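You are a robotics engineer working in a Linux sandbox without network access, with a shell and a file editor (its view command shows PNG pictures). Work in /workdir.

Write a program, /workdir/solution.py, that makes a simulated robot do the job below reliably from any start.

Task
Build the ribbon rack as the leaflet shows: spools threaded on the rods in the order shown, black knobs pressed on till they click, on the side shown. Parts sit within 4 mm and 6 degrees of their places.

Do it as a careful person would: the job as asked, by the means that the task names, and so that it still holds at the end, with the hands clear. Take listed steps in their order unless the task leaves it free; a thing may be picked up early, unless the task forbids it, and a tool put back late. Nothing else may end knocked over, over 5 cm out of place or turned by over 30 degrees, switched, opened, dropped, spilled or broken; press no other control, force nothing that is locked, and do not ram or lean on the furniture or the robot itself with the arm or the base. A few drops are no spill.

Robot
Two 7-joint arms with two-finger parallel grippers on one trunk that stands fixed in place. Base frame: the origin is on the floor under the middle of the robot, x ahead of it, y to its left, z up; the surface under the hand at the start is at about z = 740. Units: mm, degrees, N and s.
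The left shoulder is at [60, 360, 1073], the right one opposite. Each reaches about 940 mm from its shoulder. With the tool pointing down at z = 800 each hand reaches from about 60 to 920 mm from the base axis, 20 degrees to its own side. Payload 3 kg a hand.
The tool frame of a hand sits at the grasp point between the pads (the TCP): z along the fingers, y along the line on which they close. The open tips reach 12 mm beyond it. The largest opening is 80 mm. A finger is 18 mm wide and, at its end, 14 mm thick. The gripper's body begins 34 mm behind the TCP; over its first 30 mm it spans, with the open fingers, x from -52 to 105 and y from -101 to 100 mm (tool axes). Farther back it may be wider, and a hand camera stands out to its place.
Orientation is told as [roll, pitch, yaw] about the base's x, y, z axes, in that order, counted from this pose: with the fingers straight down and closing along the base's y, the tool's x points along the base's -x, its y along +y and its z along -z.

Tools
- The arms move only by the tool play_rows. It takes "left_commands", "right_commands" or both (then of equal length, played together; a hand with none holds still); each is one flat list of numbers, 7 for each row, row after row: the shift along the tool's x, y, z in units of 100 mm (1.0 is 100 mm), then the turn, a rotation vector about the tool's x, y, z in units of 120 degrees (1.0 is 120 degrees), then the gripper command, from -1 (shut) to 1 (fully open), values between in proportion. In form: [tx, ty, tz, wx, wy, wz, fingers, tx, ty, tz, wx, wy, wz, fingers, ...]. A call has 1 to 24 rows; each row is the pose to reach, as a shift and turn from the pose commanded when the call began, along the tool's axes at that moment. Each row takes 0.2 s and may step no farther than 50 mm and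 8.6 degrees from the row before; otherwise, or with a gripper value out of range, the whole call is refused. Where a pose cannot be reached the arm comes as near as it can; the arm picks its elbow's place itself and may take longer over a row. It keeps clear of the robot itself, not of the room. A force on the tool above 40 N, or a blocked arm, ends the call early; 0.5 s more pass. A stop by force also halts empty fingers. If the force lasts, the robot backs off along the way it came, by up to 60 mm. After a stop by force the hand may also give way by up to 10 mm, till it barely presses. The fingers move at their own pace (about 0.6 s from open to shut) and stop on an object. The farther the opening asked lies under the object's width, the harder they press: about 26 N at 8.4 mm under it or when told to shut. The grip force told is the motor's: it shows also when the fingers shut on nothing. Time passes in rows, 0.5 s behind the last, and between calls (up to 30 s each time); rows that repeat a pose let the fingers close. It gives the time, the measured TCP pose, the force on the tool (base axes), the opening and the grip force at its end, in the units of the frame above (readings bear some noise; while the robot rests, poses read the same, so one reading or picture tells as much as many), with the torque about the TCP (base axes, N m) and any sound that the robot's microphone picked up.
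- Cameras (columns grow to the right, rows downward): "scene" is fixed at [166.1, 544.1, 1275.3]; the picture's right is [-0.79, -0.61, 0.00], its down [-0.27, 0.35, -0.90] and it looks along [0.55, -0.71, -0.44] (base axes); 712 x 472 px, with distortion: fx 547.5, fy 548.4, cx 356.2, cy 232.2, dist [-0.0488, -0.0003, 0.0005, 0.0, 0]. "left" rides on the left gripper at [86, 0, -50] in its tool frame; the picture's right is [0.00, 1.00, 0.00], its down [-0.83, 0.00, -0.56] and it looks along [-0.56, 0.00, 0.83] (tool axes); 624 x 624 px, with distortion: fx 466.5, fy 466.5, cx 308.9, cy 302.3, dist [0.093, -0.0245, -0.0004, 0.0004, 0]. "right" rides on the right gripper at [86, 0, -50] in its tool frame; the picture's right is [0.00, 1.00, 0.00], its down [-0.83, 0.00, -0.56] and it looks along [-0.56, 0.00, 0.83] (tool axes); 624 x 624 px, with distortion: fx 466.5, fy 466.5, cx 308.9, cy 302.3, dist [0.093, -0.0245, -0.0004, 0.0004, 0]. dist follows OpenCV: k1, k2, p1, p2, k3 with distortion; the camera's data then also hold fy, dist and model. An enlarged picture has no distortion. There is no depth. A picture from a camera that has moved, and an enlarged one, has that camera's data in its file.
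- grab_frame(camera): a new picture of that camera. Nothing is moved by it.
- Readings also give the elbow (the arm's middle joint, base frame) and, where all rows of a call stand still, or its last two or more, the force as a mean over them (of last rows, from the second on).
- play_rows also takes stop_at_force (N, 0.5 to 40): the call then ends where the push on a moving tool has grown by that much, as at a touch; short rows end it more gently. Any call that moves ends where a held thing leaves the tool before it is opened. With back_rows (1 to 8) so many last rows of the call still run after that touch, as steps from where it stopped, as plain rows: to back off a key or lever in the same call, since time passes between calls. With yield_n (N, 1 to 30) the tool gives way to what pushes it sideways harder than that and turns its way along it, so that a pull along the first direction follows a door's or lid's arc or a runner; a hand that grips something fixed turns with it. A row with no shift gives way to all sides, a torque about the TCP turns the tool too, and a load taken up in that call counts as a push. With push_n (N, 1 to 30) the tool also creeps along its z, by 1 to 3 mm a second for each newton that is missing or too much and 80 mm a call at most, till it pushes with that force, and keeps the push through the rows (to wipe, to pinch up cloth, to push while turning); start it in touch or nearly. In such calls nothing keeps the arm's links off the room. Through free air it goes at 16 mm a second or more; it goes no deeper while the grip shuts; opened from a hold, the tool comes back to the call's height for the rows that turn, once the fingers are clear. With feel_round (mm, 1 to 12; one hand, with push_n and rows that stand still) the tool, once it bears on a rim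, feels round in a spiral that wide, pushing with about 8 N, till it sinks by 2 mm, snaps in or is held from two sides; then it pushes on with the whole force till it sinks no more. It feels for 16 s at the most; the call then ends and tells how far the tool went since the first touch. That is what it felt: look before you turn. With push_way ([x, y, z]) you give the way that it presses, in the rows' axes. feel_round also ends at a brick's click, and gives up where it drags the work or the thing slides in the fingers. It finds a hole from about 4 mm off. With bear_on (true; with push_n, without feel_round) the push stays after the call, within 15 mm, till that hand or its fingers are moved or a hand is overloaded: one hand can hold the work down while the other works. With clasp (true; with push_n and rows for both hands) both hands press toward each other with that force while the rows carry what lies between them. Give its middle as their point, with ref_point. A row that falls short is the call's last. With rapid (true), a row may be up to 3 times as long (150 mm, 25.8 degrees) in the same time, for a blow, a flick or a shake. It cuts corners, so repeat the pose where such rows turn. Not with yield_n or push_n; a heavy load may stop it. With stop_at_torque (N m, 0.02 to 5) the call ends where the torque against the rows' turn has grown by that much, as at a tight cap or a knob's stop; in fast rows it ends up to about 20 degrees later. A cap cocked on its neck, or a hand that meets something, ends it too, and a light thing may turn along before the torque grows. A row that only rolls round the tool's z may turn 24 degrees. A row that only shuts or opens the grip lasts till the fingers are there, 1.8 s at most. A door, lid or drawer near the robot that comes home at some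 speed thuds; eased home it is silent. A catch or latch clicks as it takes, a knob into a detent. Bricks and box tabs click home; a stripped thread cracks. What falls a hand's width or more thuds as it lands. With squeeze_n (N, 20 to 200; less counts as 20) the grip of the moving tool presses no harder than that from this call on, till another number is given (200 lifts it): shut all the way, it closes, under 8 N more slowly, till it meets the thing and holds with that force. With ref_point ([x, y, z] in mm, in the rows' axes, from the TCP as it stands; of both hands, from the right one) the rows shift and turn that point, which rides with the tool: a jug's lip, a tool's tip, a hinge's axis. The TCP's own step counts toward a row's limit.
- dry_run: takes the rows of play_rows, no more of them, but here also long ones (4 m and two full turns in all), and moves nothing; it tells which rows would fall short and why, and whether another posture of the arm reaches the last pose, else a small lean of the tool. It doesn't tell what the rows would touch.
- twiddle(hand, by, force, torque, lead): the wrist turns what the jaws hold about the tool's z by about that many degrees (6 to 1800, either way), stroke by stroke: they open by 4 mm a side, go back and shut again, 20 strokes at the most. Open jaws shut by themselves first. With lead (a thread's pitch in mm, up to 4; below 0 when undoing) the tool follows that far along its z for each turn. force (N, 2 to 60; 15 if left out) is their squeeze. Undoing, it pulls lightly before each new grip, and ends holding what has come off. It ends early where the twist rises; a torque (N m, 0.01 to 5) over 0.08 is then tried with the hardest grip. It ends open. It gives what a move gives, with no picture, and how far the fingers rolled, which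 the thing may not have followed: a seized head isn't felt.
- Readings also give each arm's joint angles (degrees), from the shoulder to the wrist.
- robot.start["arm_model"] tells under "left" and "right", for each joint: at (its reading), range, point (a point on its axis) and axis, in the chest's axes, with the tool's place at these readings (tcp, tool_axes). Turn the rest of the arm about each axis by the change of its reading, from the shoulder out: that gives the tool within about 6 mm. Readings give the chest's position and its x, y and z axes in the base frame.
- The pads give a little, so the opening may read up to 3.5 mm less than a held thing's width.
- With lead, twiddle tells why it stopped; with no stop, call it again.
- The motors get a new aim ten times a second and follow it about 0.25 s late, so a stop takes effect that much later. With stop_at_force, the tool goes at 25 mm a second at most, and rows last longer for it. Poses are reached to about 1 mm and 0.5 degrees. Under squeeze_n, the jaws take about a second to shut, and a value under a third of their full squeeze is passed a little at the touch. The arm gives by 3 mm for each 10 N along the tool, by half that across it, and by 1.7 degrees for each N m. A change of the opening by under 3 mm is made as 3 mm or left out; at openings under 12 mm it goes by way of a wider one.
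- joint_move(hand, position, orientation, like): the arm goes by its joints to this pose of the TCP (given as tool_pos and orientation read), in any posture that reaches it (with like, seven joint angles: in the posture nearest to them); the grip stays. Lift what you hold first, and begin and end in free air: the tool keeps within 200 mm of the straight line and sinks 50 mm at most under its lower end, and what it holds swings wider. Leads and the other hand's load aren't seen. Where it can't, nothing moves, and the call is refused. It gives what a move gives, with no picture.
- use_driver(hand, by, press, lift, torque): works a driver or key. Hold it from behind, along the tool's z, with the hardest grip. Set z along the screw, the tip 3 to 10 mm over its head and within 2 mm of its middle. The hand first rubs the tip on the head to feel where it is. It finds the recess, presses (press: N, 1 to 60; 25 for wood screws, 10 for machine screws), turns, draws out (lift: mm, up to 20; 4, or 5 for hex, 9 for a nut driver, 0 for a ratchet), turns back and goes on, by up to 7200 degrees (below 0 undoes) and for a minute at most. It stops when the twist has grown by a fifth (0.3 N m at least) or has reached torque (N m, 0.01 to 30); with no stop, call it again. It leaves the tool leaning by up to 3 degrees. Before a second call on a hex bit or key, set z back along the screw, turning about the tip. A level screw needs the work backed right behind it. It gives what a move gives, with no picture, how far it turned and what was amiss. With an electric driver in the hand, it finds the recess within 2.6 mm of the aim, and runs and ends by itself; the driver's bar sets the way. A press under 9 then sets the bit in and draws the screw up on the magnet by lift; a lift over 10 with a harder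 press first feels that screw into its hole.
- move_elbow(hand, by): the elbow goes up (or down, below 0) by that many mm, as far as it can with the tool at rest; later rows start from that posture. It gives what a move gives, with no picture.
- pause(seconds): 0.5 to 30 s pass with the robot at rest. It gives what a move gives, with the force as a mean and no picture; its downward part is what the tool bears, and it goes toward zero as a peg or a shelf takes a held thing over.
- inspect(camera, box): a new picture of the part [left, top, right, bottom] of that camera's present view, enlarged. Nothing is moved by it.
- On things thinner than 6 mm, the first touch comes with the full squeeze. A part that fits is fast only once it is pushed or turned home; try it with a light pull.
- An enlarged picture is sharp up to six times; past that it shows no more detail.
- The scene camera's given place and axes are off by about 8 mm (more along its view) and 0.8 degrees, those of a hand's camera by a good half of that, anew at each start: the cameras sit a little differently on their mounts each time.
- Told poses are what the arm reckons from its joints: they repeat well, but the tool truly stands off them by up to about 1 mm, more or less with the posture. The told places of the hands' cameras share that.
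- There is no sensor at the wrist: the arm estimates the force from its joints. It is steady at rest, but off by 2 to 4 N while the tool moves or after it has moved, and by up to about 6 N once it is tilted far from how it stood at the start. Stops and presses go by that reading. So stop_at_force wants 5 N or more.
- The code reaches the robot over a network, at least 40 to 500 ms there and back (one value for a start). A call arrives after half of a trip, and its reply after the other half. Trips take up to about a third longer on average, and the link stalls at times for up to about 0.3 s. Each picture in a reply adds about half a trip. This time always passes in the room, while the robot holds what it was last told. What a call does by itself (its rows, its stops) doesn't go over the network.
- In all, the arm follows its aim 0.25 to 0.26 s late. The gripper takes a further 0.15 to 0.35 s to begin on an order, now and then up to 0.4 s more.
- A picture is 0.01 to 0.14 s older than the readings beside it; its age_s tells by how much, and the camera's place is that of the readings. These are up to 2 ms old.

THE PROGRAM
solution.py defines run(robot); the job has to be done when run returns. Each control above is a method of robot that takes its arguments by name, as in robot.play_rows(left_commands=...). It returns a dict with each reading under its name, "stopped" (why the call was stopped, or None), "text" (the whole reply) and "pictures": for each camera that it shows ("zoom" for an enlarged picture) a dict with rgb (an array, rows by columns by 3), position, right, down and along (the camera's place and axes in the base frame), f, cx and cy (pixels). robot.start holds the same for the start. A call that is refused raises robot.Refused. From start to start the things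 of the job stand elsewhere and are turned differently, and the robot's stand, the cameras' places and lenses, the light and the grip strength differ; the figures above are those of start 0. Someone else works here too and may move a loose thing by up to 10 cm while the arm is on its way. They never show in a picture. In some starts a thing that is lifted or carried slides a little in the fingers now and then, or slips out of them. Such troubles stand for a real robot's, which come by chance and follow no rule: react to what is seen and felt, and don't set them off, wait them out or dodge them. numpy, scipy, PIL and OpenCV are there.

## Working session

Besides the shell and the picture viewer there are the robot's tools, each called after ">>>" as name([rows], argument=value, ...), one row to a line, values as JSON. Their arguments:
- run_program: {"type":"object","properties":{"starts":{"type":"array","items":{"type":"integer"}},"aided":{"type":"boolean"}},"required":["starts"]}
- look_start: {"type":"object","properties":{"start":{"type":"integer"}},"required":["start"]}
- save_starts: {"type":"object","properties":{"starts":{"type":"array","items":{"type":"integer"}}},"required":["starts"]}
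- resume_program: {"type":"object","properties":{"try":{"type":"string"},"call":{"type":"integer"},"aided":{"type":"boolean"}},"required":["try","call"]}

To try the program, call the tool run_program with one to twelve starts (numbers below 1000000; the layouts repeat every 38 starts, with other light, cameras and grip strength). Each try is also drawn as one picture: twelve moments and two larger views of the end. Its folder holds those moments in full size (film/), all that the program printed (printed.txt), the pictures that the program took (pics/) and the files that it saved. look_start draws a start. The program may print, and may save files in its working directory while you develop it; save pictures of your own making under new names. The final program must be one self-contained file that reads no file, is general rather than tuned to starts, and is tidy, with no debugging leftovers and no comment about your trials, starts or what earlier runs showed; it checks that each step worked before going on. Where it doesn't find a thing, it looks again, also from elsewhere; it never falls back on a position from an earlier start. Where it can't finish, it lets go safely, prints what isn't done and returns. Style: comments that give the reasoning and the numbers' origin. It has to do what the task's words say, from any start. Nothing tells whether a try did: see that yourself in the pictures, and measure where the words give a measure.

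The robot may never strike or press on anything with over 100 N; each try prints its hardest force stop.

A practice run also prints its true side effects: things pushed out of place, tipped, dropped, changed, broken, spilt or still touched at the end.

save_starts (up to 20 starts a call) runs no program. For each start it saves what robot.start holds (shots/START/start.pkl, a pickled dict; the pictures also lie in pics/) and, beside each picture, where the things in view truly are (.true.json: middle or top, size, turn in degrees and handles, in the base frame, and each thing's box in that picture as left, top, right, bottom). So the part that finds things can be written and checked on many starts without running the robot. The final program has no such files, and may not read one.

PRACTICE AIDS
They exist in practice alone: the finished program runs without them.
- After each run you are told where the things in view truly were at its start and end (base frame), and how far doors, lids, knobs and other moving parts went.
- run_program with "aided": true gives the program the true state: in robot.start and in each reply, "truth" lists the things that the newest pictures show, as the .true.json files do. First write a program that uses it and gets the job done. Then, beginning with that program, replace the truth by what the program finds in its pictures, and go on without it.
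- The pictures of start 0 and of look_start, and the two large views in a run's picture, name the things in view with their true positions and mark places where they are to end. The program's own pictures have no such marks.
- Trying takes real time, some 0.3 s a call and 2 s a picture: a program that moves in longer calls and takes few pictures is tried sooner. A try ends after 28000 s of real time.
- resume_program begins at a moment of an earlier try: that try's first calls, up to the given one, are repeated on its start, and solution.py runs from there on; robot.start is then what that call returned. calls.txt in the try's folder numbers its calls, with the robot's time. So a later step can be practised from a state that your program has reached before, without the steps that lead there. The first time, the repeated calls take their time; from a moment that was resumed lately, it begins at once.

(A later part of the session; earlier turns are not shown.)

```bash
cd /workdir && cat src/p1* src/p2* src/p3*
```

```text
"""Builds the ribbon rack of the leaflet with two arms and their hand cameras.

The leaflet's steps: 1 the base, 2 two sides into its slots, 3 two cross rails
into the sides' seats, 4 the upper rod, 5 the lower rod.  Each rod is threaded
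where it stands in its holder, closed with a black knob, and laid in the notches
with the knob on the right, seen from the rack's low end.

Every step goes the same way: find the part by fitting its edges to a picture,
choose a grip that the arm can make at both ends of the way without touching
anything, look at how the part lies in the fingers, set it in by feel, and look
at the result.  Units are mm, degrees and N; a pose is a 4 x 4 matrix.
"""
import functools
import itertools
from collections import namedtuple
from dataclasses import dataclass, replace

import cv2
import numpy as np
from scipy.sparse.csgraph import dijkstra
from scipy.spatial import ConvexHull
from scipy.spatial.transform import Rotation


class Trouble(Exception):
    """An attempt went wrong; the caller may look again and retry."""


# --------------------------------------------------------------------------
# Poses and convex solids
# --------------------------------------------------------------------------

X_AXIS, Y_AXIS, Z_AXIS = np.eye(3)
FINGERS_DOWN = np.diag([-1.0, 1.0, -1.0, 1.0])      # the tool at orientation [0, 0, 0]


def unit(v):
    return v / (np.linalg.norm(v, axis=-1, keepdims=True) + 1e-12)


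def shift(x=0.0, y=0.0, z=0.0):
    T = np.eye(4)
    T[:3, 3] = x, y, z
    return T


def axis_rotation(axis, angle):
    """Rotation matrices about the x, y or z axis (0, 1, 2), for one angle or many (radians)."""
    i, j = (axis + 1) % 3, (axis + 2) % 3
    R = np.zeros(np.shape(angle) + (3, 3))
    R[..., axis, axis] = 1
    R[..., i, i] = R[..., j, j] = np.cos(angle)
    R[..., j, i] = np.sin(angle)
    R[..., i, j] = -R[..., j, i]
    return R


def pose(R, p=(0, 0, 0)):
    T = shift(*p)
    T[:3, :3] = R
    return T


def turn(axis, degrees):
    return pose(axis_rotation('xyz'.index(axis), np.radians(degrees)))


def twist(six):
    """The pose made of a shift and a rotation vector in degrees."""
    return pose(Rotation.from_rotvec(six[3:6], degrees=True).as_matrix(), six[:3])


def untwist(T):
    return np.r_[T[:3, 3], Rotation.from_matrix(T[:3, :3]).as_rotvec(degrees=True)]


def inv(T):
    return pose(T[:3, :3].T, -T[:3, 3] @ T[:3, :3])


def carry(T, points):
    return np.asarray(points, float) @ T[:3, :3].T + T[:3, 3]


def raised(T, height):
    return shift(z=height) @ T


def blend(start, goal, share):
    return start @ twist(share * untwist(inv(start) @ goal))


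def heading(v):
    return float(np.degrees(np.arctan2(v[1], v[0])))


def angle_between(a, b):
    return np.degrees(np.arccos(np.clip(unit(a) @ unit(b), -1, 1)))


def wrap(degrees, period=360):
    return (degrees + period / 2) % period - period / 2


def flat_pose(x, y, z, yaw):
    return shift(x, y, z) @ turn('z', yaw)


def roll_pitch_yaw(tool):
    """The tool's orientation as the robot tells it."""
    yaw = heading(-tool[:3, 0])
    R = turn('z', -yaw) @ tool @ FINGERS_DOWN
    return [heading((R[1, 1], -R[1, 2])), heading((R[0, 0], -R[2, 0])), yaw]


def axis_pose(p, axis):
    """A pose at p whose z is the given axis and whose x is level."""
    z = unit(np.asarray(axis, float))
    x = unit(np.cross(Z_AXIS, z)) if abs(z[2]) < 0.9999 else unit(X_AXIS - z[0] * z)
    return pose(np.c_[x, np.cross(z, x), z], p)


def hand_pose(p, yaw, lean=0.0):
    """Fingers down at p, the camera behind them as seen along yaw.

    A positive lean swings the fingers forward, which lowers the camera.
    """
    return flat_pose(*p, yaw) @ turn('y', -lean) @ FINGERS_DOWN


def box(xs, ys, zs):
    return np.array(list(itertools.product(xs, ys, zs)), float)


def ring(radius, z, count=16):
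    a = np.arange(count) * 2 * np.pi / count
    return np.c_[radius * np.cos(a), radius * np.sin(a), np.full(count, float(z))]


def lathe(*profile):
    return np.vstack([ring(r, z) for r, z in profile])


class Solid:
    """The convex hull of some points, kept as the planes that bound it."""

    def __init__(self, corners):
        hull = ConvexHull(corners)
        self.corners, self.faces = np.asarray(corners, float), hull.simplices
        planes = np.unique(hull.equations.round(5) + 0.0, axis=0)
        self.normals, self.offsets = planes[:, :3], planes[:, 3]
        self.middle = (self.corners.min(0) + self.corners.max(0)) / 2
        self.radius = np.linalg.norm(self.corners - self.middle, axis=1).max()

    def distance(self, points):
        """How far the points lie outside; near an edge this errs on the small side."""
        return (self.normals @ points.T + self.offsets[:, None]).max(0)

    def blocks(self, eye, points, grow=0.0):
        """Which of the lines from the eye to the points pass through the solid."""
        start = self.normals @ eye + self.offsets - grow
        rate = (points - eye) @ self.normals.T + 1e-9
        at = -start / rate
        enter = np.where(rate < 0, at, 0).max(1)
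        leave = np.where(rate > 0, at, 1).min(1)
        return np.maximum(enter, 0) < np.minimum(leave, 1)

    def tops(self, at, places):
        """The solid's height at these (x, y) when it has this pose; -inf beside it."""
        normals = self.normals @ at[:3, :3].T
        upward = normals[:, 2] + 1e-9
        bounds = (normals @ at[:3, 3] - self.offsets - places @ normals[:, :2].T) / upward
        top, bottom = bounds[..., upward > 0].min(-1), bounds[..., upward < 0].max(-1)
        return np.where(top > bottom, top, -np.inf)

    def skin(self, spacing):
        """Points that cover the surface about so far apart."""
        found = [self.corners]
        for a, b, c in self.corners[self.faces]:
            n = int(2 * max(map(np.linalg.norm, (a - b, b - c, c - a))) / spacing) + 1
            i, j = np.triu_indices(n + 1)
            found.append(a + np.outer(i, b - a) / n + np.outer(j - i, c - a) / n)
        found = np.vstack(found)
        first = np.unique(np.round(found / spacing), axis=0, return_index=True)[1]
        return np.vstack([self.corners, found[first]])


# --------------------------------------------------------------------------
# The kit and the room.  All sizes were measured in enlarged pictures.
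# --------------------------------------------------------------------------

BENCH_Z, MAT_Z = 740.0, 749.0
# The mat's frame: its origin lies on the mat midway between the sides' stands,
# x points to the back wall, y to the left.
MAT_X, MAT_Y = (-236.0, 104.0), (-377.5, 379.5)
BENCH_FRONT = -285.0
STANDS = (138.0, -138.0)                       # y of the stands that hold the sides
HOLDERS = ((-180.0, 110.0), (-180.0, -110.0))  # the blocks in which the rods stand

# The base's frame, which is the rack's: x toward the tall end, y to the left.
SLOT_Y, SLOT_FLOOR, BASE_TOP = 62.25, 4.0, 18.0
# A side's upper outline as (x, height over its foot).  The rail seats are 13 wide
# and 8 deep; the rods' notches are U-shaped and widen at the mouth.
SIDE_OUTLINE = [(-90, 45), (-82.5, 45), (-82.5, 37), (-69.5, 37), (-69.5, 45), (-62, 45),
                (-49, 66), (-41, 66), (-37.5, 61), (-37.5, 49), (-34.5, 44), (-25.5, 44),
                (-22.5, 49), (-22.5, 61), (-19, 66), (-8, 70), (9, 111), (19, 111),
                (22.5, 106), (22.5, 94), (25.5, 89), (34.5, 89), (37.5, 94), (37.5, 106),
                (41, 111), (51, 113), (62, 125), (69.5, 125), (69.5, 117), (82.5, 117),
                (82.5, 125), (90, 125)]
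# A rail's outline, with the notches that go over the sides.
RAIL_OUTLINE = [(-80, 0), (-68.5, 0), (-68.5, 6), (-55.5, 6), (-55.5, 0), (55.5, 0), (55.5, 6),
                (68.5, 6), (68.5, 0), (80, 0), (80, 20), (-80, 20)]
# The leaflet's order, from the rod's wooden head to the black knob.
SPOOL_ORDER = {'upper': ('blue', 'purple', 'pink', 'white', 'black'),
               'lower': ('red', 'orange', 'yellow', 'green', 'teal')}

# Turned parts as (radius, z).  A knob is shaped like the rod's own head; z runs from
# its closed end to the flange with the socket.
KNOB_PROFILE = [(0, 0), (9, 0), (12, 2.5), (12, 12.5), (7, 14.5), (7, 28.5), (11, 30.5),
                (11, 32), (0, 32)]
ROD_PROFILE = KNOB_PROFILE[:-1] + [(5, 32), (5, 144.5), (3.5, 146), (0, 146)]
KNOB_LENGTH, ROD_LENGTH = 32.0, 146.0
KNOB_DIP = 2.5                 # a lying knob dips toward its flange, which is the smaller end
LOADED_LENGTH = 167.0          # knob home: the two necks then lie as far apart as the slots
SPOOL_RADIUS, SPOOL_HEIGHT = 28.0, 20.0
SPOOL_RINGS = (6.1, 11.1, 22.8, 28.0)   # hole, card, coloured label, card

# The parts' places in the rack's frame.  A rail sinks into a seat by its own notch's 6 mm,
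# and a rod's knob goes to the right, which is -y.
SIDE_PLACES = {'right': shift(0, -SLOT_Y, SLOT_FLOOR), 'left': shift(0, SLOT_Y, SLOT_FLOOR)}
RAIL_PLACES = {which: flat_pose(x, 0, SLOT_FLOOR + seat - 6, 90)
               for which, x, seat in (('rear', 76, 117), ('front', -76, 37))}
ROD_PLACES = {which: shift(x, LOADED_LENGTH / 2, SLOT_FLOOR + height) @ turn('x', 90)
              for which, x, height in (('upper', 30, 95), ('lower', -30, 50))}
KNOB_PLACE = shift(z=LOADED_LENGTH) @ turn('x', 180)      # in its rod's frame


def side_slab(x0, x1, *tops):
    """A convex piece of a side between x0 and x1 under the given upper corners."""
    return [(x, y, z) for x, z in ((x0, 0), (x1, 0), *tops) for y in (-6, 6)]


def heap(*outline):
    """A crumpled cloth beside the mat: low at its hem, higher within."""
    middle = np.mean(outline, 0)
    return [(*(middle + (corner - middle) * size), z) for corner in outline
            for size, z in ((1, -20), (1, 8), (0.75, 35))]


SOLIDS = {kind: [Solid(corners) for corners in pieces] for kind, pieces in {
    'base': [box((-102, 102), (-85, 85), (0, BASE_TOP))],
    'side': [side_slab(-90, -62, (-90, 45), (-62, 45)),
             side_slab(-62, -8, (-62, 45), (-49, 66), (-8, 70)),
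             side_slab(-8, 51, (-8, 70), (9, 111), (51, 113)),
             side_slab(51, 90, (51, 113), (62, 125), (90, 125))],
    'rail': [box((-80, 80), (-6, 6), (0, 20))],
    'spool': [lathe((SPOOL_RADIUS, -10), (SPOOL_RADIUS, 10))],
    'knob': [lathe(*KNOB_PROFILE[1:5]), lathe(*KNOB_PROFILE[4:6]), lathe(*KNOB_PROFILE[5:8])],
    'rod': [lathe(*ROD_PROFILE[1:5]), lathe(*ROD_PROFILE[4:6]), lathe(*ROD_PROFILE[5:8]),
            lathe(*ROD_PROFILE[8:11])],
    'loaded rod': [lathe((12, 0), (12, LOADED_LENGTH)),
                   lathe((SPOOL_RADIUS, 32), (SPOOL_RADIUS, 135))],
    'stand': [box((-99, 99), (-17.3, 17.3), (0, 12))],
    'holder': [box((-24, 24), (-24, 24), (0, 9))],
    'mat': [box(MAT_X, MAT_Y, (-30, 0))],
    'bench': [box((-900, 300), (-900, 900), (-60, BENCH_Z - MAT_Z))],
    'room': [box((102, 300), (-475, 475), (76, 106)),                    # the leaflet's ledge
             [(x, y, z) for x, z in ((121, 100), (193, 390), (300, 390), (300, 100))
              for y in (-475, 475)],                                     # leaflets
             box((195, 300), (-600, 600), (-60, 900)),                   # back wall
             box((0, 300), (-600, 600), (515, 900)),                     # shelf with its lamp
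             box((-340, 300), (-900, -565), (-60, 1200)),                # cabinet
             box((-340, 300), (565, 900), (-60, 1200))],                 # left wall
    'unseen': [box((-260, 120), (-420, 420), (-60, 160))],
    'elbow room': [box((-110, 110), (-110, 110), (-110, 110))],
    'over the rack': [box((-125, 125), (-105, 105), (-900, 900))],
    'before the mat': [box((-900, -225), (-900, 900), (-900, 900))],
    'cloths': [heap((-105, 452), (-65, 402), (50, 422), (90, 490), (75, 560), (-40, 600)),
               heap((-95, -390), (-30, -387), (25, -397), (62, -415), (72, -450), (40, -570),
                    (-230, -570), (-230, -440))],
}.items()}
# The mat as it is laid out at the start.
SOLIDS['layout'] = [Solid(solid.corners + (0, y, 0))
                    for solid in SOLIDS['side'] + SOLIDS['stand'] for y in STANDS]
BOARDS, SMALL_PARTS = ('side', 'rail'), ('spool', 'rail', 'knob')
SKINS = {kind: np.vstack([solid.skin(6) for solid in SOLIDS[kind]])
         for kind in ('side', 'loaded rod', *SMALL_PARTS)}


def middle_of(kind):
    corners = np.vstack([solid.corners for solid in SOLIDS[kind]])
    return (corners.min(0) + corners.max(0)) / 2


def resting(kind, point, yaw, roll=0):
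    """The pose of a part that lies with its middle over the point; unrolled, a board stands."""
    dip = {'knob': 90 + KNOB_DIP, 'loaded rod': 90}.get(kind, 0)
    T = turn('y', dip) @ turn('x', roll) @ shift(*-middle_of(kind))
    return flat_pose(*point, yaw) @ raised(T, -carry(T, SKINS[kind])[:, 2].min())


class Thing:
    """Something whose shape is known, with its pose as last seen."""

    def __init__(self, kind, at, name=None):
        self.kind, self.name = kind, name or kind
        self.carrier = None      # the part that it is built on, or the arm that holds it
        self.place = at          # its pose on the carrier, or else in the room
        self.witnesses = []      # the views that showed how it lies, if it lies askew
        self.haunts = {}         # the poses that it was taken from and is bound for

    @property
    def at(self):
        return self.carrier.at @ self.place if self.carrier else self.place

    @at.setter
    def at(self, T):
        self.place = inv(self.carrier.at) @ T if self.carrier else T

    def join(self, carrier):
        """From now on it moves with the carrier; with None it is loose again."""
        at = self.at
        self.carrier, self.witnesses = carrier, []
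        self.at = at

    @property
    def solids(self):
        return SOLIDS[self.kind]

    @property
    def middle(self):
        return carry(self.at, middle_of(self.kind))

    @property
    def skin(self):
        return carry(self.at, SKINS[self.kind])

    def is_at(self, wanted, distance, angle):
        """Is it within so many mm and degrees of this pose, or of one that looks the same?"""
        T = inv(wanted) @ self.at
        x, z = angle_between(T[:3, 0], X_AXIS), angle_between(T[:3, 2], Z_AXIS)
        slant = {'side': max(x, z), 'rail': max(min(x, 180 - x), z),
                 'spool': min(z, 180 - z)}.get(self.kind, z)
        middle = middle_of(self.kind)
        return np.linalg.norm(carry(T, middle) - middle) < distance and slant < angle


def clearance(points, radii, things, enough=40.0):
    """The smallest gap between some balls (radius 0 for points) and the things."""
    middle = (points.min(0) + points.max(0)) / 2
    spread = np.linalg.norm(points.max(0) - middle) + np.max(radii)
    gap = enough
    for thing in things:
        back, local = inv(thing.at), None
        centre = carry(back, middle)
        for solid in thing.solids:
            if (solid.normals @ centre + solid.offsets).max() - spread < gap:
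                local = carry(back, points) if local is None else local
                gap = min(gap, (solid.distance(local) - radii).min())
    return gap


# --------------------------------------------------------------------------
# An arm: its shape, its postures and its moves
# --------------------------------------------------------------------------

# The links with all joints at zero, as arm_model gives them: shoulder to elbow,
# elbow to wrist, wrist to TCP.  The joints turn about z, y, z, y, z, y, z.
UPPER_ARM = np.array([82.5, 0, 316])
FOREARM = np.array([-82.5, 0, 384])
WRIST_TO_TCP = np.array([-88.0, 0, 207])
LEAST_ELBOW_BEND = 38      # at 27 degrees the arm is stretched and loses a direction
LIMIT_MARGIN = 4

# The hand in the tool's frame, from the robot's description and pictures of the hand.
SOLIDS['finger'] = [
    Solid(box((-9, 9), (0, 14), (-7, 12))),
    Solid(np.vstack([box((-9, 9), (4, 14), (-7,)), box((-11, 11), (4, 26), (-24, -34))]))]
FINGER_SKIN = np.vstack([solid.skin(4) for solid in SOLIDS['finger']])
SOLIDS['hand'] = [Solid(corners) for corners in (
    np.vstack([box((-21, 21), (-101, 101), (-34,)), box((-32, 32), (-103, 103), (-80, -126))]),
    box((-52, -20), (-19, 19), (-41, -84)),
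    [(x, y, z) for x, z in ((106, -50), (92, -44), (73, -62), (86, -84), (108, -70), (25, -104),
                            (25, -86)) for y in (-18, 18)])]
HAND_SKIN = np.vstack([solid.skin(8) for solid in SOLIDS['hand']])
# The camera in the tool's frame: x to the picture's right, y down, z along its view.
CAMERA = shift(86, 0, -50) @ turn('y', -34.2) @ turn('z', 90)
OPEN = 80.0
HAND_BALLS = 5
TRUNK_FRONT = 130.0


def finger_skin(gap):
    right = FINGER_SKIN + [0, gap / 2, 0]
    return np.vstack([right, right * [1, -1, 1]])


def hand_things(tool, gap):
    """The two fingers and the hand's body."""
    return ([Thing('finger', tool @ turn('z', half) @ shift(y=gap / 2)) for half in (0, 180)]
            + [Thing('hand', tool)])


def hand_clearance(tool, gap, things):
    return min(clearance(carry(tool, skin), 0, things) for skin in (finger_skin(gap), HAND_SKIN))


class Link:
    """Passes calls on to the robot and keeps the sounds that come with any reply."""

    def __init__(self, robot):
        self.robot, self.start, self.Refused = robot, robot.start, robot.Refused
        self.heard = []

    def call(self, name, **arguments):
        reply = getattr(self.robot, name)(**arguments)
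        if reply.get('heard'):
            self.heard.append(str(reply['heard']))
        return reply


class Arm:
    def __init__(self, robot, side):
        self.robot, self.side = robot, side
        model = robot.start['arm_model'][side]
        self.shoulder = np.add(robot.start['chest position'], model['point'][0])
        self.limits = np.array(model['range'])
        sign = np.sign(model['axis'][0][2])      # the left arm's z joints count the other way
        self.signs = np.array([sign, 1, sign, 1, sign, 1, sign])
        self.note(robot.start)
        self.asked_gap = OPEN
        self.partner = None          # the other arm
        self.held = None             # the thing in the fingers
        self.held_gap = 0.0          # the opening when the fingers had shut on it
        self.grip = None             # the grip by which it was taken
        self.mount = np.zeros(6)     # how the camera truly sits against its told place
        self.offsets = []            # the TCP as pictures tell it, less the TCP as moves tell it
        self.outward = np.sign(self.shoulder[1])
        self.parked = self.posture_over(300 * self.outward)

    # ---- readings

    def note(self, reading, aim=None):
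        """Rows count from the last aim; where that was not reached, from the hand's own pose."""
        self.reading = reading
        R = Rotation.from_euler('xyz', reading[self.side + '_orientation'], degrees=True)
        self.tool = pose(R.as_matrix(), reading[self.side + '_tool_pos']) @ FINGERS_DOWN
        short = reading['stopped'] or any('out of reach' in key for key in reading)
        self.aim = self.tool if aim is None or short else aim

    @property
    def joints(self):
        return np.array(self.reading[self.side + '_joint angles'])

    @property
    def gap(self):
        return self.reading[self.side + '_finger_gap']

    @property
    def at(self):
        return self.tool

    @property
    def hand(self):
        return hand_things(self.tool, self.gap)

    @property
    def present_grip(self):
        """The grip as it is after any sliding, and as it will be let go."""
        return replace(self.grip, tool=inv(self.held.place)).for_letting_go

    @property
    def has_dropped(self):
        """The fingers shut further when what they held has gone."""
        return self.held is not None and self.gap < self.held_gap - 5

    def check_grip(self):
        if self.has_dropped or self.held and 'left the tool' in str(self.reading['stopped']):
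            raise Trouble(f'the {self.held.name} has slipped out of the {self.side} hand')

    # ---- kinematics

    def links(self, joints):
        """The tool's pose, and each joint's frame and a point on its axis."""
        frames, R = [], np.eye(3)
        for i, angle in enumerate(np.radians(joints * self.signs)):
            R = R @ axis_rotation(1 if i % 2 else 2, angle)
            frames.append(R)
        elbow = self.shoulder + frames[2] @ UPPER_ARM
        wrist = elbow + frames[3] @ FOREARM
        tcp = wrist + frames[5] @ WRIST_TO_TCP
        return pose(R, tcp), frames, np.array([self.shoulder] * 3 + [elbow, wrist, wrist, tcp])

    def balls(self, joints):
        """Balls (centres, radii) that cover the arm and, last, the hand."""
        tool, frames, points = self.links(joints)
        elbow, wrist = points[3], points[4]
        # The forearm's last third is a plate on the wrist's inner side, and a handle stands
        # off the flange.
        plate = [(0, -y * self.outward, z, radius) for y, z, radius in (
            (20, -180, 62), (65, -120, 52), (75, -60, 52), (75, 0, 55), (0, 0, 60))]
        parts = [(elbow, frames[3], [(0, 0, 0, 80), (-82, 0, 60, 65), (-82, 0, 140, 62)]),
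                 (wrist, frames[4], plate),
                 (tool[:3, 3], tool[:3, :3], [(0, 0, -140, 50), (0, 0, -180, 50), (0, 0, -220, 54),
                                              (0, 0, -245, 50), (0, -65, -135, 32)]),
                 (tool[:3, 3], tool[:3, :3], [(0, -60, -80, 65), (0, 60, -80, 65), (0, 0, -80, 65),
                                              (80, 0, -70, 40), (0, 0, -10, 65)])]
        centres = np.vstack([p + np.array(balls)[:, :3] @ R.T for p, R, balls in parts])
        return centres, np.concatenate([np.array(balls)[:, 3] for _, _, balls in parts])

    def within_limits(self, joints):
        return ((joints > self.limits[:, 0] + LIMIT_MARGIN).all(-1)
                & (joints < self.limits[:, 1] - LIMIT_MARGIN).all(-1)
                & (joints[..., 3] > LEAST_ELBOW_BEND))

    def awkwardness(self, joints):
        """Low for an upright elbow, far from the joints' ends and from singular postures."""
        def short(value, wanted):
            return np.clip(1 - value / wanted, 0, None) ** 2
        room = np.minimum(joints - self.limits[:, 0], self.limits[:, 1] - joints)
        return (4 * short(room, 25).sum(-1) + 4 * short(joints[..., 3] - 27, 35)
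                + 4 * short(np.abs(joints[..., 5]), 30)
                + (joints[..., 2] / 70) ** 2 + (joints[..., 4] / 160) ** 2)

    def postures(self, tool):
        """All postures that reach the pose, the least awkward first.

        With the last joint fixed the wrist's place is known, which gives the elbow's bend;
        the other joints follow in closed form, in two ways each for wrist and shoulder.
        """
        q7 = np.radians(np.arange(*self.limits[6], 1.5)) * self.signs[6]
        R6 = tool[:3, :3] @ axis_rotation(2, -q7)
        reach = tool[:3, 3] - R6 @ WRIST_TO_TCP - self.shoulder
        upper, fore = np.linalg.norm(UPPER_ARM), np.linalg.norm(FOREARM)
        straight = np.radians(angle_between(UPPER_ARM, FOREARM))
        with np.errstate(invalid='ignore'):
            q4 = straight + np.arccos(((reach ** 2).sum(1) - upper ** 2 - fore ** 2) / (2 * upper * fore))
            in4 = axis_rotation(1, -q4) @ UPPER_ARM + FOREARM
            in6 = np.einsum('nji,nj->ni', R6, reach)
            first = np.arcsin(-in6[:, 1] / in4[:, 0])
        found = []
        for q5, flip in itertools.product((first, np.pi - first), (1, -1)):
            q6 = np.arctan2(in4[:, 0] * np.cos(q5), in4[:, 2]) - np.arctan2(in6[:, 0], in6[:, 2])
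            R3 = R6 @ axis_rotation(1, -q6) @ axis_rotation(2, -q5) @ axis_rotation(1, -q4)
            q1 = np.arctan2(flip * R3[:, 1, 2], flip * R3[:, 0, 2])
            q2 = flip * np.arccos(np.clip(R3[:, 2, 2], -1, 1))
            q3 = np.arctan2(flip * R3[:, 2, 1], -flip * R3[:, 2, 0])
            found.append(np.c_[wrap(np.degrees(np.c_[q1, q2, q3, q4, q5, q6])), np.degrees(q7)])
        found = np.vstack(found) * self.signs
        found = found[self.within_limits(found)]
        return found[np.argsort(self.awkwardness(found))]

    def posture_over(self, y):
        """A resting posture: the hand at this y, drawn back above the bench's front edge."""
        return self.postures(hand_pose((450, y, 1030), 0))[0]

    def choices(self, tool, near, count=5):
        """A few postures for the pose that differ well, easy ones near the given one first."""
        found = self.postures(tool)
        found = found[np.argsort(self.awkwardness(found) + (((found - near) / 150) ** 2).sum(1))]
        for _ in range(count):
            if len(found):
                yield found[0]
                found = found[np.abs(found - found[0]).max(1) > 20]

    def follow(self, joints, goal):
        """The posture in which straight rows from these joints arrive, or None.

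        The robot's own solver moves the joints about as little as it can, and so does this.
        """
        for _ in range(40):
            tool, frames, points = self.links(joints)
            error = untwist(inv(tool) @ goal)
            size = max(np.linalg.norm(error[:3]) / 30, np.linalg.norm(error[3:]) / 8)
            if size < 0.005:
                return joints if self.within_limits(joints) else None
            axes = np.array([R[:, 1 if i % 2 else 2] for i, R in enumerate(frames)])
            axes *= self.signs[:, None]
            rates = np.c_[np.radians(np.cross(axes, tool[:3, 3] - points)) @ tool[:3, :3],
                          axes @ tool[:3, :3]]
            step = np.linalg.lstsq(rates.T, error / max(size, 1), rcond=None)[0]
            joints = joints + step / max(np.abs(step).max() / 10, 1)
        return None

    # ---- moves

    def play(self, goal, step=45.0, turn_step=8.0, rest=0, **options):
        """Straight rows to a pose.  Returns why the robot stopped early, or None."""
        while True:
            way = untwist(inv(self.aim) @ goal)
            count = int(max(np.linalg.norm(way[:3]) / step, np.linalg.norm(way[3:]) / turn_step)) + 1
            now = min(count, 24 - rest)
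            parts = list(range(1, now + 1)) + [now] * rest
            rows = [[*(way[:3] * k / count / 100), *(way[3:] * k / count / 120),
                     2 * self.asked_gap / OPEN - 1] for k in parts]
            before = self.tool
            self.note(self.robot.call(
                'play_rows', **{self.side + '_commands': np.ravel(rows).tolist()}, **options),
                self.aim @ twist(way * now / count))
            log('  rows', self.side, self.tool[:3, 3].round(1), 'err', untwist(inv(goal) @ self.tool).round(1), 'F', np.array(self.reading[self.side + '_force']), 'gap', self.gap, self.joints.round().astype(int), options or '', extras(self.reading))  #DBG
            self.check_grip()
            if self.reading['stopped'] or now == count:
                return self.reading['stopped']
            if np.abs(untwist(inv(before) @ self.tool)).max() < 1:
                return 'out of reach'

    def glide(self, goal, **options):
        """A straight move that is meant to touch nothing."""
        stopped = self.play(goal, **options)
        if stopped or np.linalg.norm(self.tool[:3, 3] - goal[:3, 3]) > 5:
            raise Trouble(f'the {self.side} hand did not get through: {stopped or "out of reach"}')

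    def set_fingers(self, gap):
        """Only the fingers move; such a row lasts till they are there."""
        self.asked_gap = float(np.clip(gap, 0, OPEN))
        self.note(self.robot.call(
            'play_rows', **{self.side + '_commands': [0.0] * 6 + [2 * self.asked_gap / OPEN - 1]}), self.aim)
        log('  fingers', self.side, gap, '->', self.gap, 'grip', self.reading[self.side + '_grasp_force'], 'F', np.array(self.reading[self.side + '_force']), extras(self.reading))  #DBG

    def wait(self, seconds):
        self.note(self.robot.call('pause', seconds=seconds), self.aim)

    def look(self):
        """A picture from the hand's camera; an enlarged one is free of distortion."""
        reply = self.robot.call('inspect', camera=self.side, box=[0, 0, 624, 624])
        picture = reply['pictures']['zoom']
        # The camera's told pose is finer than the tool's, but stands off it by a fixed bit.
        axes = Rotation.from_matrix(np.c_[picture['right'], picture['down'], picture['along']])
        seen = pose(axes.as_matrix(), picture['position']) @ inv(CAMERA)
        self.offsets.append(seen[:3, 3] - self.reading[self.side + '_tool_pos'])
        self.tool = shift(*-np.median(self.offsets, 0)) @ seen
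        save_view(self, reply)  #DBG
        return View(self, picture)

    def swing(self, joints):
        """A move by the joints to a posture.  Tells whether the robot took it on."""
        tool = self.links(joints)[0]
        try:
            self.note(self.robot.call(
                'joint_move', hand=self.side, position=tool[:3, 3].tolist(),
                orientation=roll_pitch_yaw(tool), like=joints.tolist()), tool)
        except self.robot.Refused:
            log('  swing REFUSED', self.side, joints.round())  #DBG
            return False
        log('  swing', self.side, self.tool[:3, 3].round(1), 'err', untwist(inv(tool) @ self.tool).round(1), 'gap', self.gap, self.joints.round().astype(int), 'dq', np.abs(self.joints - joints).max().round(1), 't', self.reading['t'], extras(self.reading))  #DBG
        self.check_grip()
        if self.reading['stopped']:
            raise Trouble(f'the {self.side} arm was stopped: {self.reading["stopped"]}')
        return True
```

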